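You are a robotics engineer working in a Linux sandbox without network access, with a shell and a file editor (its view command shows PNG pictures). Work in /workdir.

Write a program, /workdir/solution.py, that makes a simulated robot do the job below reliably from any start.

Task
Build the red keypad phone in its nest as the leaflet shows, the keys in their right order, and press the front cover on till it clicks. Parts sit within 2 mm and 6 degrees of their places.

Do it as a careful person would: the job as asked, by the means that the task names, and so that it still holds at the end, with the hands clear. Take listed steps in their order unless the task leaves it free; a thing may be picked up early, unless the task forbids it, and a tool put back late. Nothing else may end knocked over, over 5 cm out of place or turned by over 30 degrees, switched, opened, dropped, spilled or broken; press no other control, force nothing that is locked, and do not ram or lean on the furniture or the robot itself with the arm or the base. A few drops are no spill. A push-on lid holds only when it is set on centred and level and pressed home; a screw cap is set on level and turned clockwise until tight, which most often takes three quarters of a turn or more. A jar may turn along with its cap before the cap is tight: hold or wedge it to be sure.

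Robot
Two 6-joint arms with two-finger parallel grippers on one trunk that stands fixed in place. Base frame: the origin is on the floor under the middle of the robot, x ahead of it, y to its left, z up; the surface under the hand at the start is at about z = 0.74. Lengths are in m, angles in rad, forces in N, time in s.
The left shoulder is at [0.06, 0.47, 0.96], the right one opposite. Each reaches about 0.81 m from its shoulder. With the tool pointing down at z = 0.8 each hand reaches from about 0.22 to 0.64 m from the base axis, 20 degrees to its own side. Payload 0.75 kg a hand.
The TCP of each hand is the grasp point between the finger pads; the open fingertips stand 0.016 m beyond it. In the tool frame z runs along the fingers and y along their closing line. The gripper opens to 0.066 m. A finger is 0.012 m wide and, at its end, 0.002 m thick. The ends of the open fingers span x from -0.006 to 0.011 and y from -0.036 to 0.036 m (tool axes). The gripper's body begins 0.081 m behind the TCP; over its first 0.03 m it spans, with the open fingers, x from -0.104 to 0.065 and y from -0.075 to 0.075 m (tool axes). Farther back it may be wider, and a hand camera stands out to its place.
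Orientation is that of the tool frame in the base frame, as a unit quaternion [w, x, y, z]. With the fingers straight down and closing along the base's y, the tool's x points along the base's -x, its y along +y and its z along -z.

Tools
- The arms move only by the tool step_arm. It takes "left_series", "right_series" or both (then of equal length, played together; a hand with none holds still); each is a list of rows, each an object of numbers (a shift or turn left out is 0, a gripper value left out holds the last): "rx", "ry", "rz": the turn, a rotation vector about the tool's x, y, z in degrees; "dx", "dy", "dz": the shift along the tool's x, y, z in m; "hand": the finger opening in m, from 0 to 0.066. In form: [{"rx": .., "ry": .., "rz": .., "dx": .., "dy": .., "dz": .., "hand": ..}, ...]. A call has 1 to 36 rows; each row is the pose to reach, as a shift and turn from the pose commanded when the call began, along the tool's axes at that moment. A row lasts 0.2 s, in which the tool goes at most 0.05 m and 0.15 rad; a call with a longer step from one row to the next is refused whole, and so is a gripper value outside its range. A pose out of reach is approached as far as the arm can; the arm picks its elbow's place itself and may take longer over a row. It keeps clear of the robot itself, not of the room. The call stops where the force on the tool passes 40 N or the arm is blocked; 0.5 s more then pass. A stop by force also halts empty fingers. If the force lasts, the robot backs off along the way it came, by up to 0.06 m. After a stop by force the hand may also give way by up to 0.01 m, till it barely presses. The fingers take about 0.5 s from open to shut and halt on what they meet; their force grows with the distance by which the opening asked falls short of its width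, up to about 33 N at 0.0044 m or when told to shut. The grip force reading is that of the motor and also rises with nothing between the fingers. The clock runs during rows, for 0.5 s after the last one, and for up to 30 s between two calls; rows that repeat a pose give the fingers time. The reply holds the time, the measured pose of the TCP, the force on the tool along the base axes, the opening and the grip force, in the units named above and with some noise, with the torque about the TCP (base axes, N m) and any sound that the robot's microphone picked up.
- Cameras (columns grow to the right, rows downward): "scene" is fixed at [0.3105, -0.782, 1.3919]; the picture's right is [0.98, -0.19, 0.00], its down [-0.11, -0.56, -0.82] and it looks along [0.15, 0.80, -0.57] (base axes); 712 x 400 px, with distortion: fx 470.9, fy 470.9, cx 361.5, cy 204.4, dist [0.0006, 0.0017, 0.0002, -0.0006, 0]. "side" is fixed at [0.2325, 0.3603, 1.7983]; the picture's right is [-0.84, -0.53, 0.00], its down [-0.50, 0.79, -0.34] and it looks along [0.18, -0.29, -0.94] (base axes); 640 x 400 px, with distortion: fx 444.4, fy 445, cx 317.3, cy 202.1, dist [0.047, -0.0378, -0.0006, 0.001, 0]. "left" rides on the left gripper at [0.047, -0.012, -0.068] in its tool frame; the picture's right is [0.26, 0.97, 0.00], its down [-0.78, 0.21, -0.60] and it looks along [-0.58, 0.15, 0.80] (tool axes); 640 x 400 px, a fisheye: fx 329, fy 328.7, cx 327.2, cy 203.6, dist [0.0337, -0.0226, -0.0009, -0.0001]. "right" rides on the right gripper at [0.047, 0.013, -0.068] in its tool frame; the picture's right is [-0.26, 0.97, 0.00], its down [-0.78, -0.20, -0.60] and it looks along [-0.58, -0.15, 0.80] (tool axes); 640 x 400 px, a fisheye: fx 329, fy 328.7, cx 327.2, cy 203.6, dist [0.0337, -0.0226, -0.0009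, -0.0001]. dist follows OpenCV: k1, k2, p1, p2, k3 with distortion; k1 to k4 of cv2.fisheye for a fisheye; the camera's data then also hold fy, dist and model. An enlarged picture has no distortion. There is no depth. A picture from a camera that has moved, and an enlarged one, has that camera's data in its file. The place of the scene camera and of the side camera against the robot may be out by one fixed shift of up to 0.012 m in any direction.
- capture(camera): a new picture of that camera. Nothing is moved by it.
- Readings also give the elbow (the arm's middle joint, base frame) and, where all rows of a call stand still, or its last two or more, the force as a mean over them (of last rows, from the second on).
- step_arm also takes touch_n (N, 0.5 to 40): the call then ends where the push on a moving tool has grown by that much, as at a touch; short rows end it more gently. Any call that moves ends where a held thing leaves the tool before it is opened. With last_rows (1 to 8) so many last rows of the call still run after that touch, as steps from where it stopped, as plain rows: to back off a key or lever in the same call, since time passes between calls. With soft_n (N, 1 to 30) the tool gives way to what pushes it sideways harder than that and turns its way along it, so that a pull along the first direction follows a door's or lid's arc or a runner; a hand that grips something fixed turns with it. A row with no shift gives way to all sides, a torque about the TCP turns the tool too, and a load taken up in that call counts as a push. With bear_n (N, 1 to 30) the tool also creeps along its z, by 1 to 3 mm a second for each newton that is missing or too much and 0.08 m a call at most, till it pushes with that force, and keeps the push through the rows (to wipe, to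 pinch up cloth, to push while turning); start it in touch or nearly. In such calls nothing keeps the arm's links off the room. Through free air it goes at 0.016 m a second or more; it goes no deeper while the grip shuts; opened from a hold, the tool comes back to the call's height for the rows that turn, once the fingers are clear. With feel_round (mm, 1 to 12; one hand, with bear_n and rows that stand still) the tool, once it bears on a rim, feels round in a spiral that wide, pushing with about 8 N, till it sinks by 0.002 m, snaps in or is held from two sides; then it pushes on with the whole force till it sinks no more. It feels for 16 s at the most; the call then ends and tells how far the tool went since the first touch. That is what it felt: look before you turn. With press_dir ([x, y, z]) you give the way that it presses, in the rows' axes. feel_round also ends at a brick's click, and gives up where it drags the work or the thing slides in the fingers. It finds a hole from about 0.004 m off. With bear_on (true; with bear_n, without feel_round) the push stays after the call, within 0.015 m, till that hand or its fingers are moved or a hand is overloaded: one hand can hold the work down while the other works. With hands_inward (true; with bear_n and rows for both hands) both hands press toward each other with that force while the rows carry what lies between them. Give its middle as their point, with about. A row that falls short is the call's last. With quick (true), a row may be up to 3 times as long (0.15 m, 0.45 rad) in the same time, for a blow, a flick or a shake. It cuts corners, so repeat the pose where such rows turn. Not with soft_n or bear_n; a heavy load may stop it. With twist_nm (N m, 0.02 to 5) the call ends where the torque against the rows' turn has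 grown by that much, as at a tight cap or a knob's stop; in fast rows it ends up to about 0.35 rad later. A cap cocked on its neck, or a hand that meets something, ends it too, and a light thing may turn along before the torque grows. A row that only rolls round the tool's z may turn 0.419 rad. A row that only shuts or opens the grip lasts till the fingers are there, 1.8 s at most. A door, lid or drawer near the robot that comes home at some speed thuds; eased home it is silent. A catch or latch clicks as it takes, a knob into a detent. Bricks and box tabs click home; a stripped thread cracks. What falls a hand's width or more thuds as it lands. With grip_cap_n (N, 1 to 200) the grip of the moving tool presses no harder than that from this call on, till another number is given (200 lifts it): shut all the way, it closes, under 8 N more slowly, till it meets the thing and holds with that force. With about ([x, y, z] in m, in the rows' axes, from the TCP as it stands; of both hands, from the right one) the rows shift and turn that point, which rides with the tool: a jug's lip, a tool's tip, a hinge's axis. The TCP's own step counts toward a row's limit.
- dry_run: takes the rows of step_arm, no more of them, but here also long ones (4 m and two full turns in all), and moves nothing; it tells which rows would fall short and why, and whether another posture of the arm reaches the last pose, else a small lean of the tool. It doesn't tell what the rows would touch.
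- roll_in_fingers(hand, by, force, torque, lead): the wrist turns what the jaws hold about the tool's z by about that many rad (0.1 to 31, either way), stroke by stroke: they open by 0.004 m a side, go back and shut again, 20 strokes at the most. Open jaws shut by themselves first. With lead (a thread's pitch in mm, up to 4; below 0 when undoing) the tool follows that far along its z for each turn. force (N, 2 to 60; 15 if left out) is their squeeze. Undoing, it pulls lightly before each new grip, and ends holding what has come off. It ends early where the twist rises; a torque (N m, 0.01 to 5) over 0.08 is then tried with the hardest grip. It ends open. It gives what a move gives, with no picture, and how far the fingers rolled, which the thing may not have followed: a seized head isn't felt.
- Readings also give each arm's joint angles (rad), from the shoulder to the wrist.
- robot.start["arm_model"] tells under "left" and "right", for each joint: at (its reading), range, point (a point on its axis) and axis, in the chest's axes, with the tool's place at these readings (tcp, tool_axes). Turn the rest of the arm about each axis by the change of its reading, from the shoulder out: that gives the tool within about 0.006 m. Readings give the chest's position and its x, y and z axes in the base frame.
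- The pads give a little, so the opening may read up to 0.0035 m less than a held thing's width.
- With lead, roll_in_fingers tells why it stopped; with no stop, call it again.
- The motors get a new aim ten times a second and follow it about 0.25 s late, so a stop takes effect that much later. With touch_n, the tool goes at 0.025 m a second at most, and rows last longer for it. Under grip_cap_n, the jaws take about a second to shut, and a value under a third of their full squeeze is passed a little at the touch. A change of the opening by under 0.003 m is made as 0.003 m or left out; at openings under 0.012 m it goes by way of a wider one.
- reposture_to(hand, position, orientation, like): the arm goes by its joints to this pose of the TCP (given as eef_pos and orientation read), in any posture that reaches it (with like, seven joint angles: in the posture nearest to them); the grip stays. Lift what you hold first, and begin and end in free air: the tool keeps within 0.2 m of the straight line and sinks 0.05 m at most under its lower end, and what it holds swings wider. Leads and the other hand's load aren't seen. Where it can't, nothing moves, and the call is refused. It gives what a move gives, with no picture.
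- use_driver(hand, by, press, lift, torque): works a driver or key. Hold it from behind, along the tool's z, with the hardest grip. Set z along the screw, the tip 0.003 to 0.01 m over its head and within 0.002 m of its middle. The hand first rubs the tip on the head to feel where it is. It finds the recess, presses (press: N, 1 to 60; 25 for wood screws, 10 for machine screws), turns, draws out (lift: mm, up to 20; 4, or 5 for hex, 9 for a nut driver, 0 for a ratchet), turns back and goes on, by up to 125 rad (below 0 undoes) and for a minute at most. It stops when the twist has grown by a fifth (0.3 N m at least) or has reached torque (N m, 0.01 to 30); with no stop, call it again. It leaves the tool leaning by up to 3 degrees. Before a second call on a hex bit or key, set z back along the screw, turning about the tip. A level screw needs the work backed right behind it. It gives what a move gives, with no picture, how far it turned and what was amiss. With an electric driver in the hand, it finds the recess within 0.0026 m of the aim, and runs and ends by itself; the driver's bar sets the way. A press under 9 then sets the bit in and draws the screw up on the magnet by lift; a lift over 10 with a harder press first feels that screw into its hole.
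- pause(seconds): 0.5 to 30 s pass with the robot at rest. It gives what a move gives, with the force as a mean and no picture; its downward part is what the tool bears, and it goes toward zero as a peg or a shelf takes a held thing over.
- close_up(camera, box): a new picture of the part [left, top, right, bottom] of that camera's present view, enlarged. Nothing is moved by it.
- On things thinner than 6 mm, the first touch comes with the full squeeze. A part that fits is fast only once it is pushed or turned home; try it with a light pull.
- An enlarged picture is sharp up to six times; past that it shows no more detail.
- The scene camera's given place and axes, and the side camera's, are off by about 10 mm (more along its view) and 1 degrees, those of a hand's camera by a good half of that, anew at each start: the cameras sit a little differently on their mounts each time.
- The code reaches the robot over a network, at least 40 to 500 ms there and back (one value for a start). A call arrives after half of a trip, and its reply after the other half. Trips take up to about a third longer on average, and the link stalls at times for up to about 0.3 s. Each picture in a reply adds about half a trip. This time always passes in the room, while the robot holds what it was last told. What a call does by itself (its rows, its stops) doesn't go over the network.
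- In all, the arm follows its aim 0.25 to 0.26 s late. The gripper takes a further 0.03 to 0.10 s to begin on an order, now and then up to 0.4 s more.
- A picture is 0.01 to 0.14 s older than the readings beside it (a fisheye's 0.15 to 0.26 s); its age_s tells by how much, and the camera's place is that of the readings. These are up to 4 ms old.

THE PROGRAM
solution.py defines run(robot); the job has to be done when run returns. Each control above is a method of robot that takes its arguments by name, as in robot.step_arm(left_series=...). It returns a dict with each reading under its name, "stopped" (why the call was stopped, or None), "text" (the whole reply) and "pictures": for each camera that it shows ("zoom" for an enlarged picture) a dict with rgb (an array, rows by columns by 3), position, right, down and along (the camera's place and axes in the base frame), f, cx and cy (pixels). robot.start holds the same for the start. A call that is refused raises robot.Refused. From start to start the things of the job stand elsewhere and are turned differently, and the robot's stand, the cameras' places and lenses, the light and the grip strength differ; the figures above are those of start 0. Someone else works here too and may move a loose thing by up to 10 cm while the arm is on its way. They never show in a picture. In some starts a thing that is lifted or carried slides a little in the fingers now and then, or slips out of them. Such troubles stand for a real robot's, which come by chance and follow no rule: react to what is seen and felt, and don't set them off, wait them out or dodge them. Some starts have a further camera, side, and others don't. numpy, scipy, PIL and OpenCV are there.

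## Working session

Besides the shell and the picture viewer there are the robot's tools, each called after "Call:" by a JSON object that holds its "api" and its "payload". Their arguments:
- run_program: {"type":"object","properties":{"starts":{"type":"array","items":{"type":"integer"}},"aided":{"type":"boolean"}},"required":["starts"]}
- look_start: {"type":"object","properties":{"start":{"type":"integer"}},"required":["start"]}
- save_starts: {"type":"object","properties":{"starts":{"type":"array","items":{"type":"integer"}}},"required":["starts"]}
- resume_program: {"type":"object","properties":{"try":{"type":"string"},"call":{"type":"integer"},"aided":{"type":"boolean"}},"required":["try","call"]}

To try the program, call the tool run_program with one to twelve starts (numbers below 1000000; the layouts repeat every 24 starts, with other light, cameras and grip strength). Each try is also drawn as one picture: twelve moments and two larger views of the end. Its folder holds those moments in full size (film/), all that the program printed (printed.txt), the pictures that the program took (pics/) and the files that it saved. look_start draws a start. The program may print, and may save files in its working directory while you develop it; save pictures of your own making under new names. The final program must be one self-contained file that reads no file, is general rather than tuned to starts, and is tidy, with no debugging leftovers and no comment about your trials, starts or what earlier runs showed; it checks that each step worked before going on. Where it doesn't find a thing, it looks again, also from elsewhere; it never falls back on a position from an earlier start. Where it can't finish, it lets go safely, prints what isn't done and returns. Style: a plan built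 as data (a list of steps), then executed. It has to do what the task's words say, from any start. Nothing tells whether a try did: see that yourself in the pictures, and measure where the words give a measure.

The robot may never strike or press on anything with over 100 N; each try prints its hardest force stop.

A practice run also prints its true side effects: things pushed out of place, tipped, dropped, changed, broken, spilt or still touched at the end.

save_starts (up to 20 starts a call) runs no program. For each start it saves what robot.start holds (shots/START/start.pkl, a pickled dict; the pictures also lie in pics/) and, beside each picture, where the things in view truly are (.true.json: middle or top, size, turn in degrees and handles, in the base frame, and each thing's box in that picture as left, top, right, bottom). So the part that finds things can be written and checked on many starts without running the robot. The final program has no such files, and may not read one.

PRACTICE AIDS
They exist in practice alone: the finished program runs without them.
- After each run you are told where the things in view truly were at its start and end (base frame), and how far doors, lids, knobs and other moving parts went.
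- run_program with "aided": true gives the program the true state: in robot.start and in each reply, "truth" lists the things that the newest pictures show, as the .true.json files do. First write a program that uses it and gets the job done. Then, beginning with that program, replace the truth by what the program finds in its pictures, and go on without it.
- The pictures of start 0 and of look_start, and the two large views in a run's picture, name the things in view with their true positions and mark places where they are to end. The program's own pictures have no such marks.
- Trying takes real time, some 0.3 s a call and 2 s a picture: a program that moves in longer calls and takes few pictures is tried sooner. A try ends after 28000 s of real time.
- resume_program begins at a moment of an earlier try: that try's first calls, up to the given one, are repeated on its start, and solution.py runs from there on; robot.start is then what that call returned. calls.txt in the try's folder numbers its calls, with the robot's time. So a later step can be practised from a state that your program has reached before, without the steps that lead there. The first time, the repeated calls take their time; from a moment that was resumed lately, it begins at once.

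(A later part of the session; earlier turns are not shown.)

```bash
cd /workdir; wc -l src/*.py; cat src/7_job.py
```

```text
   180 src/1_geometry.py
   284 src/2_models.py
   484 src/3_vision.py
   541 src/4_arm.py
   157 src/5_finding.py
   349 src/6_planner.py
   528 src/7_job.py
    89 src/8_run.py
  2612 total


# ---------------------------------------------------------------- the plan

@dataclass
class Seat:
    """Put a part on its support, at this place in the support's frame, between guides this tall.

    It is let go with this gap over them, and only when it is this near along its own x and y. All in mm.
    """
    part: str
    support: str
    at: tuple
    guide: float
    near: tuple = (0.5, 0.5)
    gap: float = 1.0


@dataclass
class Press:
    """Press a seated part home at this point (mm, in its frame)."""
    part: str
    point: tuple


KEY_ROW = {"guide": 2.4, "near": (0.55, 0.3), "gap": 1.6}
PLAN = [
    Seat("back shell", "nest", (0, 0, NEST_TOP + 1.45), 3.0, (1.1, 1.0)),
    Seat("motor", "back shell", (14.5, 34, SHELL_FLOOR), 2.7, gap=-0.8),
    Seat("speaker", "back shell", (-10.5, 34, SHELL_FLOOR), 2.7),
    Seat("battery", "back shell", (0, -18, SHELL_FLOOR), 2.7, (0.6, 0.6)),
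    Seat("board", "back shell", (0, 0, BOARD_SEAT), 4.9, (0.7, 0.6)),
    Seat("earpiece", "board", (0, 52.4, BOARD_TOP), 2.0, (0.45, 0.45)),
    Seat("display", "board", (0, 27, BOARD_TOP), 2.0),
    Seat("key frame", "board", (0, -27, BOARD_TOP), 3.7, (0.6, 0.6)),
    Seat("call row", "key frame", (0, 25, 0), **KEY_ROW),
    Seat("row 123", "key frame", (0, 14, 0), **KEY_ROW),
    Seat("row 456", "key frame", (0, 3, 0), **KEY_ROW),
    Seat("row 789", "key frame", (0, -8, 0), **KEY_ROW),
    Seat("row *0#", "key frame", (0, -19, 0), **KEY_ROW),
    Seat("front cover", "back shell", (0, 0, SHELL_RIM + 0.9), 1.7, (0.7, 0.6), 1.5),
    Press("front cover", (0, 9.5))]
SEATS = {step.part: step for step in PLAN if isinstance(step, Seat)}


def place_in_nest(name):
    return np.zeros(3) if name == "nest" else place_in_nest(SEATS[name].support) + SEATS[name].at


@functools.cache
def phone_of(*names):
    """The nest with these parts in their seats, as one shape."""
    return assembled([(NEST, np.zeros(3))] + [(SHAPES[name], place_in_nest(name)) for name in names])


# ---------------------------------------------------------------- the workplace

TABLE_HEIGHT = 0.74
OVERVIEWS = ((0.45, 0.1, 25), (0.45, 0.1, 55), (0.48, 0.22, 25), (0.42, 0.02, 35))
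NEST_VIEWS = (((0, 0, 1), 2.2), ((-0.7, 0, 1), -0.8), ((0, 0.7, 1), 0.7), ((-0.5, 0.5, 1), -2.4),
              ((-0.6, -0.3, 1), 0.8), ((0.3, 0.5, 1), 2.4), ((-0.9, 0.2, 1), 2.6))
WORK_AREA = (np.array([0.24, -0.44]), np.array([0.76, 0.55]))
SURVEY_SLANTS = ((0, 0, 1), (-0.4, 0.3, 1), (-0.3, -0.4, 1))
MOST_SURVEYS = 5
PHONE_DOUBT = spread(1.5 * MM, 0.5 * DEG)
SEATED_DOUBT = spread(0.7 * MM, 2 * DEG)
SUPPORT_DOUBT = spread(np.array([0.7, 0.7, 0.3]) * MM, np.array([0.3, 0.3, 0.8]) * DEG)


def side_for(point):
    return "left" if point[1] > -0.02 else "right"


def corner_gap(shape, first, second):
    """How far the corners of a shape in one pose are from those in another, sideways and upward."""
    gaps = carry(second, shape.corners) - carry(first, shape.corners)
    return np.array([np.linalg.norm(gaps[:, :2], axis=1).max(), np.abs(gaps[:, 2]).max()])


def overlapping(first, second):
    """Whether of two (shape, pose) pairs one has its middle within the other's outline."""
    return any((np.abs((inverse(place) @ other)[:2, 3]) < shape.size[:2] / 2).all()
               for (shape, place), (_, other) in ((first, second), (second, first)))


class Workplace:
    """The arms, the table, the nest and the parts, as far as they have been measured."""

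    def __init__(self, robot):
        self.table = Table(TABLE_HEIGHT)
        self.arms = {side: Arm(robot, side, self.table) for side in ("right", "left")}
        self.calibration = Calibration(list(self.arms.values()))
        self.nest = self.active = None
        self.seated, self.pressed, self.loose, self.overviews = [], [], {}, []
        self.blamed = {name: [] for name in SEATS}
        self.unseen = {}
        self.surveys = self.misses = 0

    def use(self, side):
        """The arm on this side, with the other one out of its way."""
        if self.active != side:
            self.arms["left" if side == "right" else "right"].park()
            self.active = side
        return self.arms[side]

    @property
    def phone(self):
        return phone_of(*self.seated)

    @property
    def has_clicked(self):
        return sum(arm.clicks for arm in self.arms.values()) > 0

    def is_on_nest(self, point):
        return self.table.terrain(self.table.nest).at(point)

    def seat_of(self, name):
        return self.nest @ pose(None, place_in_nest(name) * MM)

    def is_in_seat(self, name, seen, lenience=1.0):
        shape = SHAPES[name]
        tolerance = np.array([2 * MM, np.clip(0.62 * SEATS[name].guide, 1.25, 2) * MM + 0.008 * shape.radius])
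        seat = self.seat_of(name)
        return (corner_gap(shape, seat, squared_up(name, seen, seat).pose) < lenience * tolerance).all()

    def note_seated(self, name):
        self.seated.append(name)
        self.remember(name, [])

    def unseat(self, name):
        self.seated.remove(name)
        self.remember(name, [Estimate(self.seat_of(name), SEATED_DOUBT)])

    def shift_in(self, picture, name, place):
        """The frame that moves the known phone, and above all a part's support, onto that in a picture.

        The part itself is at this place, where it hides some of the phone.
        """
        view, support = copy.copy(picture), SEATS[name].support
        view.hiding = [(SHAPES[name], place), *picture.hiding]
        seen = fit(view, self.phone, Estimate(self.nest, PHONE_DOUBT), camera_doubt=NO_DOUBT)
        shift = seen.pose @ inverse(self.nest) if seen.score > 0.4 else np.eye(4)
        if support not in self.seated:
            return shift
        number = self.seated.index(support)
        view.hiding += [(SHAPES[later], shift @ self.seat_of(later)) for later in self.seated[number + 1:]]
        seen = fit(view, SHAPES[support], Estimate(shift @ self.seat_of(support), SUPPORT_DOUBT),
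                   [(phone_of(*self.seated[:number]), shift @ self.nest)], NO_DOUBT)
        return seen.pose @ inverse(self.seat_of(support)) if seen.score > 0.45 else shift

    def uncovered(self, *newest):
        """The seated parts that have neither a later one on them nor one of these (shape, pose) pairs."""
        things = [(SHAPES[name], self.seat_of(name)) for name in self.seated] + list(newest)
        return [name for number, name in enumerate(self.seated)
                if not any(overlapping(things[number], later) for later in things[number + 1:])]

    def review(self, pictures, newest):
        """Take back the uncovered parts that two pictures no longer show in their seats."""
        for name in self.uncovered(newest):
            guess = Estimate(self.seat_of(name), SEATED_DOUBT)
            behind = [(phone_of(*(other for other in self.seated if other != name)), self.nest), newest]
            sightings = [fit(picture, SHAPES[name], guess, behind) for picture in pictures]
            sure = max(conviction(picture, name, seen) for picture, seen in zip(pictures, sightings))
            if sure <= 0 or not self.is_in_seat(name, fused(*sightings), 1.25):
                self.unseat(name)

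    def recheck(self):
        """Take back each uncovered part that a close look of its own does not show in its seat."""
        for name in self.uncovered():
            if name in self.seated:
                self.unseat(name)
                if self.is_in_seat(name, self.locate(name)):
                    self.note_seated(name)

    def loose_things(self, but=None):
        return [(SHAPES[name], places[0].pose) for name, places in self.loose.items() if places and name != but]

    def remember(self, name, places):
        self.loose[name] = places
        self.table.furnish(self.loose_things())

    def sight_nest(self, arm, picture, known):
        guesses = [Estimate(self.calibration.nest, spread(0.004, 2 * DEG))] if known else []
        for _ in range(2):
            seen = max((recognise(picture, {"nest": NEST}, guess)[1] for guess in guesses),
                       key=lambda estimate: estimate.score, default=None)
            if seen and seen.score > 0.5 and (seen.pose[:3, 1] @ self.calibration.nest[:3, 1] > 0.9
                                              or not self.calibration.has_nest):
                if not self.calibration.has_nest:
                    self.calibration.guess_nest(seen.pose, TABLE_HEIGHT)
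                self.calibration.add(arm, picture, seen, of_nest=True)
                return True
            guesses = search(picture, NEST, "top", TABLE_HEIGHT)
        return False

    def calibrate(self, side):
        arm, sign = self.use(side), 1 if side == "left" else -1
        fingers_seen = nest_seen = False
        for number, (x, y, lean) in enumerate(OVERVIEWS):
            if number >= 2 and fingers_seen and nest_seen:
                break
            arm.go(joints_at(side, tool_pose([x, y * sign, TABLE_HEIGHT + 0.24], np.pi, lean * DEG)), WIDE_OPEN)
            fingers_seen = fingers_seen or self.calibration.add_fingers(arm)
            picture = arm.photo()
            nest_seen |= self.sight_nest(arm, picture, nest_seen)
            self.overviews.append(picture)
        if not (fingers_seen and nest_seen):
            raise Trouble("the %s camera does not find the nest and its own fingers" % side)
        self.table.redraw(self.overviews)
        self.table.find_leaflet(self.calibration.nest)
        sights = 0
        for (x, y, z), spin in NEST_VIEWS:
            picture = arm.look(self.calibration.nest[:3, 3], 0.19, 0.1, (x, y * sign, z), spin * sign)
            sights += self.sight_nest(arm, picture, True)
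        if sights < 4:
            raise Trouble("the %s arm could not be calibrated" % side)
        self.nest = self.calibration.nest
        self.table.height = self.nest[2, 3]

    def survey(self):
        """Picture all of the work area that is not known to be bare, and find the loose parts in it."""
        if self.surveys >= MOST_SURVEYS:
            raise Trouble("the table has been searched in vain")
        table, pictures = self.table, []
        slant = SURVEY_SLANTS[self.surveys % len(SURVEY_SLANTS)]
        spots = np.mgrid[tuple(slice(low, high, 0.008) for low, high in zip(*WORK_AREA))].reshape(2, -1).T
        spots = np.column_stack([spots, np.full(len(spots), table.height)])
        spots = spots[table.terrain(~widened(table.nest | (table.leaflet > 0), 0.012)).at(spots)]
        if self.surveys:
            table.bare[:] = False
        while len(spots := spots[~table.terrain(table.bare).at(spots)]):
            first = spots[np.argmax(spots[:, 1] * (1 if self.active == "left" or not pictures else -1))]
            near = np.linalg.norm(spots - first, axis=1) < 0.11
            aim = spots[near].mean(axis=0)
            pictures.append(self.use(side_for(aim)).look(aim, 0.22, 0.125, slant))
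            shown = table.terrain(~widened(~table.note(pictures[-1]), 0.02)).at(spots)
            spots = spots[~shown & (np.linalg.norm(spots - first, axis=1) > 0.03)]
        if not self.surveys:
            table.redraw(self.overviews + pictures)
            table.find_leaflet(self.nest)
        self.surveys += 1
        self.loose = self.find(pictures, [name for name in SEATS if name not in self.seated], {})
        table.furnish(self.loose_things())

    def find(self, pictures, names, known, phone=()):
        return {name: [squared_up(name, seen, self.seat_of(name)) for seen in places if not self.is_rack(name, seen)]
                for name, places in find_parts(pictures, names, known, self.table, phone).items()}

    def is_rack(self, name, seen):
        """Whether the blank side of a part that has been handled seems to show where something has always stood."""
        shape = SHAPES[name]
        return (bool(self.blamed[name]) and shape.radius > TINY and face_up(seen.pose) != "top"
                and self.table.fixed[self.table.footprint(shape, seen.pose)].mean() > 0.75)

    def inspect(self, name, guess):
        """Whether the part lies near a guess, by a close look from two sides, which change after each miss."""
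        centre, radius = middle_of(name, guess), SHAPES[name].radius
        if on_nest := self.is_on_nest(centre):
            centre, radius = (centre + carry(self.nest, UP * 0.02)) / 2, max(radius, 0.05)
        arm = self.use(side_for(centre))
        inward = unit((SHOULDER[arm.side] - centre) * (1, 1, 0))
        across = about_z(self.misses * 65 * DEG) @ np.cross(UP, inward)
        toward = UP + 0.15 * inward + (name in ROUND) * 0.7 * (-1) ** self.misses * guess.pose[:3, 2] * (1, 1, 0)
        pictures = [arm.look(centre, 0.135 + 0.5 * radius, radius + 0.025, toward + aside * across)
                    for aside in (-0.45, 0.45)]
        for picture in pictures:
            if on_nest:
                picture.move(inverse(self.shift_in(picture, name, guess.pose)))
            self.table.note(picture)
        sure, member, seen = study(pictures, name, guess.loosened(1.5 * MM, 3 * DEG), self.table.height,
                                   [(self.phone, self.nest)])
        if sure <= 0 or not rests_near(member, seen, self.table.height) or self.is_rack(name, seen):
            self.misses += 1
            return False
        self.misses = 0
        self.table.fixed &= ~widened(self.table.footprint(SHAPES[name], seen.pose), 5 * MM)
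        if face_up(seen.pose) != "top":
            member = name
        if member not in self.seated:
            self.remember(member, [on_a_face(member, squared_up(member, seen, guess.pose))])
            if on_nest:
                self.review(pictures, (SHAPES[member], seen.pose))
        return member == name

    def look_round(self, name, centre):
        """Where a part may be that has gone from a place."""
        arm = self.use(side_for(centre))
        pictures = [arm.look(centre + (x, y, 0), 0.22, 0.125) for x, y in ((-0.05, -0.05), (-0.05, 0.05), (0.04, 0))]
        for picture in pictures:
            self.table.note(picture)
        known = {other: places[0] for other, places in self.loose.items() if places and other != name}
        return self.find(pictures, [name], known, [(self.phone, self.nest)]).get(name, [])

    def locate(self, name):
        """A part's estimate, from a close look; it is searched for, farther and farther afield, if need be."""
        last = self.loose.get(name, [])[:1]

        def guesses():
            yield from self.loose.get(name, [])[:3]
            for seen in last:
                yield from self.look_round(name, middle_of(name, seen))[:3] + last
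            for _ in SURVEY_SLANTS:
                self.survey()
                yield from self.loose.get(name, [])[:3] + self.look_round(name, self.nest[:3, 3])[:3]

        if not any(self.inspect(name, guess) for guess in guesses()):
            self.remember(name, last)
            raise Trouble("the %s is not to be found" % name)
        return self.loose[name][0]


# ---------------------------------------------------------------- handling the parts

GRIP_FORCE = 14
HOLD_DOUBT = (1.0 * MM, 3 * DEG)
MOVES_PER_PART = 10
LOOKS = 4
LINING_UP = 3.0

# How far a part may have slid and turned in the fingers, and how much better that has to fit a picture.
SLIPS = ((0.01 * MM, 0.01 * DEG, 0.0), (0.5 * MM, 0.8 * DEG, 0.12), (1.5 * MM, 3 * DEG, 0.2), (4 * MM, 12 * DEG, 0.3))
SWINGS, SWUNG = np.array([-50, -25, 25, 50]) * DEG, (4 * MM, 12 * DEG, 0.42)
SURE_HOLD, FAIR_HOLD, UNKNOWN_HOLD = 0.5, 0.35, 0.15


class Handling:
    """Brings one part from wherever it lies into its seat."""

    def __init__(self, place, step):
        self.place, self.step, self.name, self.shape = place, step, step.part, SHAPES[step.part]
        self.arm = self.held = self.width = None
        self.lifted = False

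    def photo(self, guess, least_radius=0.0):
        return self.arm.photo(middle_of(self.name, guess), max(self.shape.radius + 0.01, least_radius))

    def sight(self, guess):
        """The part near a guess, in a new picture. Missed twice in one place, it is taken to show too poorly."""
        picture, behind = self.photo(guess), [(self.place.phone, self.place.nest)]

        def sureness(seen):
            return max(conviction(picture, self.name, seen), (seen.score - 0.55) / 2)

        seen = fit(picture, self.shape, guess, behind, start=guess.loosened(1 * MM, 0))
        if sureness(seen) < 0.35:
            wider = guess.loosened(4 * MM, 12 * DEG)
            other = fit(picture, self.shape, wider, behind)
            seen = other if sureness(other) > max(1.3 * sureness(seen), 0) else seen
        if sureness(seen) > 0:
            return squared_up(self.name, seen, guess.pose)
        before, self.place.unseen[self.name] = self.place.unseen.get(self.name), guess
        if before is None or np.linalg.norm(middle_of(self.name, guess) - middle_of(self.name, before)) > 2.5 * MM:
            raise Lost("the %s is not where it was" % self.name)
        return guess

    def is_holding(self):
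        return self.arm.opening > max(self.width - 3 * MM, 0.5 * self.width)

    def note_hold(self, held):
        self.held, self.arm.load = held, carry(held.pose, self.shape.corners)

    def measure_hold(self, picture, holds, slips, shift=np.eye(4)):
        """Find which of these poses the part has in the tool's frame, or how it has slipped from one."""
        if not self.is_holding():
            raise Lost("the %s is not in the fingers" % self.name)
        tool, behind = self.arm.tool, [(self.place.phone, shift @ self.place.nest)]

        def account(hold, slide, roll, handicap):
            guess = Estimate(tool @ hold, spread(slide, roll))
            start = guess.loosened(min(3 * slide, 1.5 * MM), min(3 * roll, 2 * DEG))
            seen = squared_up(self.name, fit(picture, self.shape, guess, behind, NO_DOUBT, start=start), guess.pose)
            risen = (middle_of(self.name, seen) - middle_of(self.name, guess))[2]
            turned = np.linalg.norm(difference(guess.pose, seen.pose)[3:])
            return seen.score - handicap - 0.12 * max(risen / MM - 0.5, 0) - 0.01 * turned / DEG, seen

        accounts = [account(hold, *slip) for hold in holds for slip in slips]
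        if max(seen.score for _, seen in accounts) < SURE_HOLD:
            accounts += [account(turned_about(TIP, about_y(angle)) @ holds[-1], *SWUNG) for angle in SWINGS]
        self.note_hold(max(accounts, key=lambda pair: pair[0])[1].moved(inverse(tool)))

    def sight_phone(self):
        """Check the hold in a new picture, and return how far the phone seems shifted there."""
        held = self.held.moved(self.arm.tool)
        picture = self.photo(held, 0.05)
        shift = self.place.shift_in(picture, self.name, held.pose)
        self.measure_hold(picture, [self.held.pose], SLIPS, shift)
        if self.held.score < UNKNOWN_HOLD:
            raise Trouble("the %s cannot be made out in the fingers" % self.name)
        return shift

    def reach_for(self, move, seen):
        """Bring the open fingers down beside the part; return its estimate and the tool pose aimed at."""
        arm, grasp = self.place.use(move.arm.side), move.grasp
        tool = seen.pose @ grasp.hold
        away = unit(UP - tool[:3, 1] * tool[2, 1])
        hover = arm.solve(shifted(tool, away * HOVER))
        arm.go(arm.solve(shifted(tool, UP * HOVER)) if hover is None else hover, WIDE_OPEN)
        seen = self.sight(seen.loosened(0.6 * MM, 0.4 * DEG))
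        self.place.loose[self.name] = [seen]
        if corner_gap(self.shape, tool @ inverse(grasp.hold), seen.pose).max() > 5 * MM:
            raise Lost("the %s has moved" % self.name)
        tool, table = seen.pose @ grasp.hold, self.place.table.height_under(self.shape, seen.pose)
        arm.slide(shifted(tool, away * 0.01), move.opening)
        tips = finger_points(move.opening, (0,))
        lowest = 0.0 if grasp.ledge else carry(tool, tips)[:, 2].min() - table
        if lowest < 0.9 * MM:
            short = arm.land(shifted(tool, -UP * lowest), tips, min(1.0 * MM, (move.opening - grasp.width) / 4))
        else:
            arm.settle(shifted(tool, away * 0.008), tips, np.array([1.3, 1.3, 2.8]) * MM)
            arm.slide(shifted(tool, away * 0.5 * MM))
            short = -arm.settle(tool, tips, np.array([1.0, 1.0, 0.65]) * MM)[2]
        if short > 2.8 * MM:
            raise Trouble("the fingers do not get down beside the %s" % self.name)
        return seen, tool

    def pick(self, move, seen):
        arm, grasp = self.arm, move.grasp
        seen, aimed = self.reach_for(move, seen)
        self.width = grasp.width
        arm.grip(0.0, grip_cap_n=GRIP_FORCE)
        self.width, centred = arm.opening + 0.8 * MM, carry(inverse(aimed) @ arm.tool, TIP) * (0, 1, 0)
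        self.note_hold(seen.moved(shifted(inverse(arm.tool), centred)))
        if not -3.5 * MM - 0.2 * grasp.room < self.width - grasp.width < 3 * MM + grasp.room:
            raise Trouble("the fingers have missed the %s" % self.name)
        start = arm.tool
        try:
            arm.slide(shifted(start, UP * HOVER))
        finally:
            self.lifted = arm.tool[2, 3] > start[2, 3] + 0.3 * HOVER
        holds = [self.held.pose] + ([] if grasp.square is None else [inverse(grasp.square)])
        if grasp.width < NARROW and grasp.room > 4 * MM and self.width < grasp.width + 0.2 * grasp.room:
            del holds[0]
        self.measure_hold(self.photo(self.held.moved(arm.tool)), holds, SLIPS[1:])
        self.place.table.vacate(self.shape, seen.pose)

    def let_go(self):
        """Open the fingers a little and draw them away upward."""
        arm = self.arm
        if self.held is not None:
            self.place.loose[self.name] = [self.held.moved(arm.tool).loosened(*HOLD_DOUBT)]
        self.held, self.lifted, arm.load = None, False, np.zeros((0, 3))
        if self.width is not None:
            arm.grip(max(arm.opening, self.width) + RELEASE)
        arm.swing(TIP, 8 * MM)
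        arm.slide(shifted(arm.tool, UP * HOVER))

    def grasp(self):
        return Grasp(inverse(self.held.pose), self.width)

    def carry_over(self, target):
        """Bring the held part to hover over a target."""
        joints = self.arm.solve(shifted(target @ inverse(self.held.pose), UP * HOVER))
        if joints is None:
            raise Trouble("the %s cannot be put down as it is held" % self.name)
        self.arm.go(joints)

    def put_on_table(self, planner, target):
        self.carry_over(target)
        goal = shifted(target @ inverse(self.held.pose), UP * max(-planner.finger_room(self.grasp(), target), 0))
        self.arm.land(goal, self.arm.load, 4 * MM)
        self.arm.relax()
        self.let_go()

    def put_in_seat(self, planner, target):
        """Hold the part just over its guides, and let it slip in once pictures and readings agree that it is true."""
        arm, goal = self.arm, None
        tolerance = np.append(np.array(self.step.near) * MM, 0.9 * MM + 0.004 * self.shape.radius)
        self.carry_over(target)
        arm.slide(shifted(planner.release_over(self.grasp(), target) @ inverse(self.held.pose), UP * 7 * MM))
        for look in range(LOOKS):
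            before, shift = goal, self.sight_phone()
            goal = shift @ planner.release_over(self.grasp(), target) @ inverse(self.held.pose)
            if not look:
                above = shifted(goal, UP * (LINING_UP - min(self.step.gap, 0)) * MM)
                arm.slide(above)
                for stage in (above, goal):
                    arm.settle(stage, arm.load, 1.6 * tolerance, yaw_of(target))
                continue
            arm.settle(goal, arm.load, tolerance, yaw_of(target), steady=True)
            if (np.abs((carry(goal, arm.load) - carry(before, arm.load)) @ target[:3, :3]) < 1.2 * tolerance).all():
                break
        if (np.abs((carry(goal, arm.load) - carry(arm.tool, arm.load)) @ target[:3, :3]) > 4 * tolerance).any():
            arm.slide(shifted(arm.tool, UP * HOVER))
            raise Trouble("the %s cannot be brought over its seat" % self.name)
        self.let_go()

    def recover(self, planner):
        """Free the hand after a trouble; what it has lifted is set down on the table."""
        arm = self.arm
        for _ in range(3 * self.lifted):
            with contextlib.suppress(Trouble):
                arm.grip(0.0)
                if self.is_holding():
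                    return self.put_on_table(planner, planner.anywhere(arm, self.grasp()))
                fall = np.median(planner.gaps(carry(arm.tool, arm.load))) - self.shape.size[2] / 2
                self.held.pose = inverse(arm.tool) @ shifted(arm.tool @ self.held.pose, -UP * fall)
            if not (self.lifted and self.is_holding()):
                break
        return self.let_go()

    def move(self, seen, may_seat=True):
        """Make one move with the part from where it was seen: into its seat, or to a better place on the table."""
        blamed = self.place.blamed[self.name]
        if len(blamed) >= MOVES_PER_PART:
            raise Trouble("the %s could not be seated" % self.name)
        planner = Planner(self.place, self.step)
        move = planner.best_move(seen.pose, blamed, may_seat)
        if move.cost == np.inf:
            self.place.survey()
            raise Trouble("no hand can take the %s and put it down" % self.name)
        self.arm = move.arm
        try:
            self.pick(move, seen)
            put = planner.move_as_held(self.arm, self.grasp(), move.to_seat and self.held.score > FAIR_HOLD)
            (self.put_in_seat if put.to_seat else self.put_on_table)(planner, put.target)
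            blamed.append((move.grasp.hold, 0.7))
        except Trouble as trouble:
            blamed.append((move.grasp.hold, 0.0 if isinstance(trouble, Lost) and not self.lifted else 4.0))
            self.recover(planner)

    def advance(self):
        """Look where the part is, and unless that is its seat or another has left its own, move it."""
        place = self.place
        seated, seen = len(place.seated), place.locate(self.name)
        if place.is_in_seat(self.name, seen):
            place.note_seated(self.name)
        elif len(place.seated) == seated:
            self.move(seen)
```

```bash
cd /workdir; cat src/6_planner.py src/8_run.py
```

```text
# ---------------------------------------------------------------- planning grasps

WIDEST_GRASP = 0.057
NARROW = 0.012
TIP_WIDTH = 0.01
OVERLAP = 1.2 * MM
PICK_MARGINS = ((5 * MM, 0.0), (3.5 * MM, 0.6), (2.2 * MM, 1.8))
LEANS = np.arange(-45, 46, 5) * DEG
RELEASE = 4.5 * MM
HOVER = 0.03
STAGING_NEAR = np.array([0.35, 0.02])
STAGING_COST = 5.0
TURNS_LEFT = {"top": 0, "near side": 1, "far side": 1, "foot": 2}
GAZE = unit(TIP - CAMERA_MOUNT["left"][:3, 3] * (1, 0, 1))

# Bars that can be pinched apart from a part's outline, as (middle, size) in mm.
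BARS = {"front cover": (((24.9, -24), (6.2, 44)), ((-24.9, -24), (6.2, 44)), ((0, -57), (34, 9.9)))}
# Low walls by which a thin part can be lifted, as (middle, width and length pinched, the width's bearing in degrees,
# room beside them for a fingertip) in mm.
WALLS = {"board": [((0, 11.85), 45.9, 7.6, 0, 1.4), ((0, 52.4), 17.9, 9.9, 0, 3.5),
                   *(((a * 19.15, 27), 37.9, 7.6, 90, 3.5) for a in (1, -1)),
                   *(((a * 19.15, 27 + b * 15.15), 10.4, 0, -45 * a * b, 3.5) for a, b in CORNERS)]}
WALL_HEIGHT = 2 * MM
# Parts whose corners are sharp and near enough to each other to be pinched across a diagonal.
CORNERED = ("display",)


@dataclass
class Grasp:
    """The tool's pose in a part's frame, the part's width between the fingers, and how poor a grasp that is.

    The fingers reach so deep down the part's sides, which are so thick. A grasp that is askew needs
    more room than its width, and may turn the part till it is held squarely. In a grasp with a ledge,
    the fingertips are set down on the part itself, that far from its walls.
    """
    hold: np.ndarray
    width: float
    cost: float = 0.0
    depth: float = 0.0
    thick: float = 0.0
    room: float = 0.0
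    square: np.ndarray = None
    ledge: float = 0.0


@dataclass
class Move:
    """A part is taken by this arm with this grasp, and put down in its seat or, for now, on the table."""
    cost: float
    arm: Arm
    grasp: Grasp
    opening: float
    target: np.ndarray
    to_seat: bool


def shallowness(depth):
    return (4 * MM / np.clip(depth, 0.3 * MM, 5 * MM)) ** 2 + 120 * max(1.6 - depth / MM, 0)


def jam_cost(terrain, tool, width):
    """What speaks against shutting the fingers to this width, where they may meet something else first."""
    return 8 * np.clip(-terrain.gaps(carry(tool, finger_points(width))).min() / MM - 0.2, 0, 1)


def pinches(length, width, thick, leans):
    """Ways to pinch a block across its width, in a frame on the middle of its top: the grasp and the spot pinched.

    A block of no length stands for two opposite corners, which are met by the deepest points of the fingertips.
    """
    depths = [thick] + ([thick + 2.2 * MM] if thick < 4 * MM else []) + [
        depth for depth in np.array([2.2, 3, 3.7, 4.5, 6]) * MM if depth < thick - 0.4 * MM and length]
    farthest = length / 2 - 8 * MM
    steps = round(farthest / (7 * MM if width < 0.02 else 12 * MM))
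    offsets = np.linspace(-farthest, farthest, 2 * steps + 1) if steps > 0 else [0.0]
    for lean, offset, depth in itertools.product(leans, offsets, depths):
        tool = tool_pose((0, 0, 0), 0, lean)
        downhill = np.array([-np.sign(tool[2, 0] + 1e-9), 0, 0])
        touching = min(TIP_WIDTH, depth / (abs(np.sin(lean)) + 1e-9))
        corner, middle = carry(tool, [TIP + downhill * TIP_WIDTH / 2, TIP + downhill * (TIP_WIDTH - touching) / 2])
        if not length and touching < TIP_WIDTH:
            middle = (2 * corner + middle) / 3
        tool[:3, 3] = offset - middle[0], 0, -depth - corner[2]
        cost = shallowness(min(depth, thick + OVERLAP)) + 1.5 * (1 - touching / TIP_WIDTH)
        cost += 3 * abs(offset) / length if length else 3 if depth > thick else 8
        yield Grasp(tool, width, cost, depth, thick), np.array([offset, 0, -depth / 2])


def blocks_of(name, face, with_bars):
    """What can be pinched when this face is up: a frame on its top with y across it, length, width and thickness.

    Across a round part that stands on its rim, only the lower half counts.
    """
    shape = SHAPES[name]
    to_part = inverse(pose(FACES[face], -FACES[face] @ shape.middle))
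    extent = np.abs(FACES[face] @ shape.size)
    blocks = [((0, 0), extent[:2])] + [np.array(bar) * MM for bar in BARS.get(name, ()) if with_bars]
    for (centre, size), yaw in itertools.product(blocks, range(0, 360, 15 if name in ROUND and face == "top" else 90)):
        length, width = size[::-1] if yaw % 180 == 90 else size
        thick = extent[2] / 2 + 0.8 * MM if name in ROUND and width > length else extent[2]
        if width < WIDEST_GRASP and (size is blocks[0][1] or width < length):
            yield to_part @ pose(about_z(yaw * DEG), [*centre, thick - extent[2] / 2]), length, width, thick
    for x, y in itertools.product((1, -1), repeat=2) if name in CORNERED and extent[2] == shape.size[2] else ():
        frame = pose(about_z(np.arctan2(x * extent[0], y * extent[1])), UP * extent[2] / 2)
        yield to_part @ frame, 0.0, np.hypot(*extent[:2]) - 0.8 * MM, extent[2]


def wall_grasps(name):
    shape = SHAPES[name]
    for (centre, width, length, bearing, ledge), side in itertools.product(WALLS.get(name, ()), (90, -90)):
        frame = pose(about_z((bearing + side) * DEG), np.array([*centre, 0]) * MM + UP * (shape.size[2] + WALL_HEIGHT))
        lever = abs(frame[:2, 3] @ frame[:2, 0])
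        for grasp, _ in pinches(length * MM, width * MM, WALL_HEIGHT, LEANS):
            if grasp.depth == WALL_HEIGHT:
                yield replace(grasp, hold=frame @ grasp.hold, ledge=ledge * MM,
                              cost=grasp.cost + 30 * lever + 2 / ledge)


@functools.cache
def square_grasps(name, face):
    return [replace(grasp, hold=frame @ grasp.hold) for frame, *block in blocks_of(name, face, False)
            for grasp, _ in pinches(*block, LEANS)] + list(wall_grasps(name))


def askew_grasps(name, face, source):
    """Grasps with the hand rolled and turned against the part: level with the table, or leaning far for reach."""
    for frame, length, width, thick in blocks_of(name, face, True):
        up = (source @ frame)[2, :3]
        pitch, bank = np.arctan2(up[0], up[2]), np.arctan2(-up[1], up[2])
        most = (64 if width < 0.015 else 45) * DEG
        twists = [(roll * DEG, skew * DEG) for roll in range(-24, 25, 8) for skew in (0, 8, 16, 24, 32, 43, 53)
                  for skew in {skew, -skew} if abs(skew * DEG) < most - 10 * DEG]
        for leans, turns in (((-20, 0, 14, 28), [(bank, 0.0)]), ((-50, -42, 25, 34, 41), twists)):
            pinched = pinches(length, width, thick, np.array(leans) * DEG + pitch)
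            for (grasp, spot), (roll, skew) in itertools.product(pinched, turns):
                across, slant = width * np.cos(roll), np.tan(abs(skew))
                room = width / np.cos(skew) - across + 0.018 * slant + thick * np.tan(abs(roll))
                sunk = pose(None, -UP * width / 2 * np.sin(abs(roll)) * (width > NARROW))
                inside = 2 * abs(spot[0]) + width * slant + min(TIP_WIDTH / np.cos(skew), 0.3 * length) <= length
                if inside and across + room < WIDEST_GRASP and abs(roll) + abs(skew) < most:
                    tipping = 800 * width * roll ** 2 if width > 5 * thick else 0.0
                    yield Grasp(frame @ turned_about(spot, about_z(skew) @ about_x(roll)) @ sunk @ grasp.hold, across,
                                grasp.cost + 1 + (5 + 150 * width) * np.hypot(roll, skew) + tipping, grasp.depth,
                                thick, room, frame @ grasp.hold)


def leans_onto(name, face):
    """How a part may lean as it is let go and still come to lie with this face up, as (cost, rotation)."""
    extent, leans = np.abs(FACES[face] @ SHAPES[name].size), [(0.0, np.eye(3))]
    for (axis, about), sign in itertools.product(((1, about_x), (0, about_y)), (1, -1)):
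        slight, tipping = min(15 * DEG, 0.01 / extent[axis]), np.arctan2(extent[axis], extent[2])
        if face == "top" or axis == 1:
            leans.append((2.1, about(sign * slight)))
        if face == "top":
            leans.append((4.2, about(2 * sign * slight)))
        if face == "top" and "foot" in faces_of(name):
            leans += [(cost, about(sign * (tipping - spare * DEG))) for cost, spare in ((9, 22), (12, 12), (16, 6))]
    return leans


class Planner:
    """Chooses how to take one part and where to put it, in the workplace as it is known now."""

    def __init__(self, place, step):
        self.place, self.step, self.name, self.shape = place, step, step.part, SHAPES[step.part]
        self.others = place.loose_things(step.part)
        self.terrains = [place.table.ground(self.others), relief_of(place.phone, place.nest)]
        self.seat = place.seat_of(step.part)
        self.rise = (step.guide + step.gap) * MM + 0.004 * self.shape.radius
        tilts = np.array([-1, -0.55, 0.55, 1]) * 1.1 * MM / self.shape.radius if self.shape.radius < 0.03 else ()
        self.seats = [(0.0, self.seat)] + [
            (2 * abs(tilt) * self.shape.radius / MM,
             resting(self.shape, self.seat[:3, :3] @ about(tilt), self.seat[:3, 3]))
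            for about in (about_x, about_y) for tilt in tilts]

    def gaps(self, points):
        return np.minimum(*(terrain.gaps(points) for terrain in self.terrains))

    def posture_cost(self, arm, tool):
        joints = arm.solve(tool, 0.02)
        if joints is None or arm.solve(shifted(tool, UP * HOVER)) is None:
            return np.inf
        room = self.gaps(carry(tool, PALM)).min()
        if room < 0.003:
            return np.inf
        return (20 * max(joints[1] - 1.14, 0) + 25 * max(1.1 - joints[2], 0) ** 2 + 3 * max(0.55 - joints[4], 0)
                + 0.3 * abs(joints[3]) + 3 * max(abs(joints[5]) - 2.7, 0) + 120 * max(0.018 - room, 0)
                + 3 * (1 + tool[2, 2]) + 5 * (1 + tool[2, :3] @ GAZE) ** 2)

    def pick_cost(self, arm, grasp, source):
        """What speaks against taking the part so, and how far to open the fingers for it."""
        tool, table = source @ grasp.hold, self.place.table.height
        cost = self.posture_cost(arm, tool) if abs(tool[2, 1]) < 0.6 else np.inf
        if cost == np.inf:
            return np.inf, WIDE_OPEN
        tips, foot = carry(tool, finger_points(grasp.width))[:, 2].min(), carry(source, self.shape.corners)[:, 2].min()
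        if tips < table - 1.5 * MM:
            return np.inf, WIDE_OPEN
        edges = carry(grasp.hold, TIP + np.outer((-0.5, 0.5), (0, grasp.width, 0))) * (1, 1, 0)
        ground = np.clip(carry(source, edges)[:, 2].min(), table, table + 1.5 * MM)
        depth = min(grasp.depth, grasp.thick + OVERLAP)
        cost += shallowness(min(depth, grasp.depth - max(ground - tips, 0))) - shallowness(depth)
        if foot > table + 2.5 * MM and self.shape.radius < 0.02:
            cost += 5 * max(foot + 0.5 * MM - tips, 0) / MM
        cost += jam_cost(self.terrains[1], tool, grasp.width)
        choices = []
        for margin, extra in [(grasp.ledge, 0.0)] if grasp.ledge else PICK_MARGINS:
            opening = min(round(grasp.width + grasp.room + 2 * margin, 4), WIDE_OPEN)
            points = carry(grasp.hold, finger_points(opening))
            hits = np.clip(-(self.gaps(carry(source, points)) + 0.8 * MM) / (2.5 * MM), 0, 1)
            if grasp.ledge:
                hits *= (np.abs(points[:, :2]) > self.shape.size[:2] / 2 + 2 * MM).any(axis=1)
            choices.append((cost + extra + 6 * hits.max() + 40 * hits.mean(), opening))
        return min(choices)

    def finger_room(self, grasp, target):
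        """The least gap under the fingers as they let the part go in this pose."""
        points = np.vstack([finger_points(grasp.width + extra, margin=0.6) for extra in (0.0, RELEASE)])
        return self.gaps(carry(target @ grasp.hold, points)).min()

    def put_cost(self, arm, grasp, target, good_room, least_room):
        cost = self.posture_cost(arm, target @ grasp.hold)
        room = self.finger_room(grasp, target) if cost < np.inf else 0.0
        return cost + 1.3 * max(good_room - room, 0) / MM if room >= least_room else np.inf

    def seating(self, arm, grasp, slack=0.0):
        """The cost of seating the part with this grasp, and its pose then: level, or a little tilted for reach."""
        best = np.inf, self.seat
        for extra, target in self.seats:
            if extra < best[0] - 2:
                hidden = 8 * (1 + (target @ grasp.hold)[2, :3] @ GAZE) ** 2 + 3 * (grasp.width < 8 * MM)
                cost = self.put_cost(arm, grasp, shifted(target, UP * self.rise), 2 * MM, -1 * MM - slack)
                best = min(best, (extra + hidden + cost, target), key=lambda way: way[0])
        return best

    def release_over(self, grasp, target):
        """Where the part is let go: clear of its guides, and with the fingers clear of the phone."""
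        above = shifted(target, UP * self.rise)
        return shifted(above, UP * max(0.5 * MM - self.finger_room(grasp, above), 0))

    def seatings(self):
        """The moves that seat the part, without the cost of picking it up, the cheapest first."""
        moves = []
        for arm, grasp in itertools.product(self.place.arms.values(), square_grasps(self.name, "top")):
            cost, target = self.seating(arm, grasp)
            if cost < np.inf:
                moves.append(Move(grasp.cost + cost, arm, grasp, WIDE_OPEN, target, True))
        if not moves:
            raise Trouble("no arm reaches the seat of the %s" % self.name)
        return sorted(moves, key=lambda move: move.cost)

    def stagings(self):
        """Poses on the table from which the part can go on, as (cost of the rest, pose), the cheapest first."""
        spots = self.place.table.open_spots(self.shape.radius + 0.025, STAGING_NEAR, self.others)
        options, flush = [], [move for move in self.seatings if move.grasp.depth <= move.grasp.thick]
        onward = [move for arm in self.place.arms.values() for move in [each for each in flush if each.arm is arm][:12]]
        faces = FACES if self.shape.radius < SMALL else ["top"]
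        for spot, yaw, face in itertools.product(spots, np.arange(0, 360, 30) * DEG, faces):
            if face == "top":
                target = resting(self.shape, about_z(yaw), spot)
                rest = min((move.cost + self.pick_cost(move.arm, move.grasp, target)[0] for move in onward),
                           default=np.inf)
            else:
                rest = self.seatings[0].cost + 25 * TURNS_LEFT[face]
            rest += STAGING_COST + 40 * max(STAGING_NEAR[0] - spot[0], 0)
            options += [(rest + extra, resting(self.shape, about_z(yaw) @ lean @ FACES[face], spot))
                        for extra, lean in leans_onto(self.name, face)]
        return sorted(options, key=lambda option: option[0])

    def via_table(self, picks, best):
        """The best of a given move and those that follow one of these picks by putting the part on the table."""
        picks = sorted(picks, key=lambda pick: pick.cost)[:400]
        for rest, target in self.stagings:
            for pick in picks:
                if pick.cost + rest >= best.cost:
                    break
                if target[2, :3] @ pick.grasp.hold[:3, 2] < -0.35:
                    cost = pick.cost + rest + self.put_cost(pick.arm, pick.grasp, target, 0.0, -6 * MM)
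                    if cost < best.cost:
                        best = Move(cost, pick.arm, pick.grasp, pick.opening, target, False)
        return best

    def best_move(self, source, failed, may_seat):
        """The best move from where the part lies. Grasps like the (hold, blame) pairs that failed count as worse."""
        table = self.place.table
        source = shifted(source, UP * (table.height - table.height_under(self.shape, source)))
        beside = table.ground(self.others)
        beside.heights[widened(table.footprint(self.shape, source), 3 * MM) | table.bare] = -1
        beside.heights = cv2.dilate(beside.heights, np.ones((5, 5), np.uint8))

        def picked(arm, grasp):
            cost, opening = self.pick_cost(arm, grasp, source)
            if cost < np.inf and grasp.square is not None:
                cost += jam_cost(beside, source @ grasp.hold, grasp.width)
            for other, blame in failed if cost < np.inf else ():
                unlike = difference(grasp.hold, other) / np.repeat([0.012, 0.4], 3)
                cost += blame * np.exp(-unlike @ unlike)
            return Move(grasp.cost + cost, arm, grasp, opening, None, False)

        best = Move(np.inf, None, None, WIDE_OPEN, None, False)
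        for move in self.seatings if may_seat else ():
            if move.cost < best.cost:
                pick = picked(move.arm, move.grasp)
                cost = move.cost + pick.cost - move.grasp.cost
                if cost < best.cost:
                    best = Move(cost, move.arm, move.grasp, pick.opening, move.target, True)
        faces = [face for face in faces_of(self.name) if source[2, :3] @ FACES[face][2] > 0.5]
        arms = [arm for side, arm in self.place.arms.items() if np.hypot(*(source[:3, 3] - SHOULDER[side])[:2]) < 0.82]
        for grasps_of, extra in ((square_grasps, 3), (functools.partial(askew_grasps, source=source), 9)):
            if best.cost > self.seatings[0].cost + STAGING_COST + extra:
                picks = (picked(arm, grasp) for face in faces for grasp in grasps_of(self.name, face) for arm in arms)
                best = self.via_table([pick for pick in picks if pick.cost < np.inf], best)
        return best

    def pressing(self, spot):
        """How to set the shut fingertips' lower edge on a spot, with reach to spare below it: arm, tool pose, edge."""
        ways = []
        for arm, yaw, lean in itertools.product(self.place.arms.values(), range(0, 360, 15), range(15, 41, 5)):
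            tool = tool_pose((0, 0, 0), yaw * DEG, lean * DEG)
            edge = TIP - (np.sign(tool[2, 0]) * TIP_WIDTH / 2, 0, 0)
            tool[:3, 3] = spot - carry(tool, edge)
            cost = self.posture_cost(arm, tool) + self.posture_cost(arm, shifted(tool, -UP * 0.05))
            ways.append((cost, arm, tool, edge))
        cost, *way = min(ways, key=lambda way: way[0])
        if cost == np.inf:
            raise Trouble("no hand reaches the %s" % self.name)
        return way

    def anywhere(self, arm, grasp):
        """A pose on the table for the part as it hangs in the fingers now."""
        rotation = (arm.tool @ inverse(grasp.hold))[:3, :3]
        spots = self.place.table.open_spots(self.shape.radius + 0.025, STAGING_NEAR, self.others)
        targets = [resting(self.shape, about_z(yaw * DEG) @ rotation, spot)
                   for spot in spots for yaw in range(0, 360, 15)]
        return min(targets, key=lambda target: self.posture_cost(arm, target @ grasp.hold))

    def move_as_held(self, arm, grasp, to_seat):
        """Where to put the part, given how it has come to sit in the fingers."""
        cost, target = self.seating(arm, grasp, 0.8 * MM)
        best = Move(cost if to_seat else np.inf, arm, grasp, WIDE_OPEN, target, True)
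        if best.cost == np.inf:
            best = self.via_table([Move(0.0, arm, grasp, WIDE_OPEN, None, False)], best)
        if best.cost == np.inf:
            raise Trouble("the %s cannot be put down as it is held" % self.name)
        return best


# ---------------------------------------------------------------- pressing

PRESS_FORCES = (10, 13, 16, 19, 22, 25, 28, 30)


def press(place, step):
    """Press a seated part harder and harder till it clicks."""
    shape, seat = SHAPES[step.part], place.seat_of(step.part)
    spot = carry(seat, np.append(np.array(step.point) * MM, shape.size[2]))
    arm, tool, edge = Planner(place, SEATS[step.part]).pressing(spot)
    place.use(arm.side).go(arm.solve(shifted(tool, UP * HOVER)), WIDE_OPEN)
    picture = arm.photo(spot, shape.radius)
    seen = fit(picture, shape, Estimate(seat, PHONE_DOUBT), [(place.phone, place.nest)])
    if conviction(picture, step.part, seen) <= 0:
        return
    arm.grip(0.0)
    arm.land(seen.pose @ inverse(seat) @ tool, edge[None], 0.8 * MM)
    touching, asked, felt = arm.joints, np.zeros(3), UP * 4.0
    with contextlib.suppress(Stopped):
        for force in PRESS_FORCES:
            asked += (UP * force - felt) * (0.2, 0.2, 0.9)
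            felt = arm.push(touching, edge, asked)
            if place.has_clicked:
                break
        for share in (0.6, 0.3):
            arm.push(touching, edge, share * asked)
    arm.push(touching, edge, np.zeros(3))
    arm.swing(edge, 8 * MM)
    arm.slide(shifted(arm.tool, UP * HOVER))


def press_home(place, step):
    """Press a part home. If it does not click and stay, take it off and look whether all is in place beneath it."""
    if not place.has_clicked:
        press(place, step)
    if place.has_clicked:
        place.pressed.append(step.part)
        return
    place.unseat(step.part)
    seen = place.locate(step.part)
    while place.is_on_nest(middle_of(step.part, seen)):
        Handling(place, SEATS[step.part]).move(seen, may_seat=False)
        seen = place.locate(step.part)
    place.recheck()


# ---------------------------------------------------------------- the job

MOST_TROUBLES = 4


def is_done(place, step):
    return step.part in (place.seated if isinstance(step, Seat) else place.pressed)


def carry_out(place, step):
    if isinstance(step, Seat):
        Handling(place, step).advance()
    else:
        press_home(place, step)


def work(place):
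    """Always go on with the first step that is not done: a part that has left its seat comes up again."""
    troubles = 0
    while step := next((step for step in PLAN if not is_done(place, step)), None):
        try:
            carry_out(place, step)
        except Trouble:
            troubles += 1
            if troubles > MOST_TROUBLES:
                raise


def run(robot):
    place = Workplace(robot)
    try:
        for side in place.arms:
            place.calibrate(side)
        place.survey()
        work(place)
    except Exception as trouble:
        undone = ["%s the %s" % (type(step).__name__.lower(), step.part) for step in PLAN if not is_done(place, step)]
        print("Stopped: %s. Not done: %s." % (trouble, ", ".join(undone)))
    for arm in place.arms.values():
        with contextlib.suppress(Trouble):
            arm.park()
```

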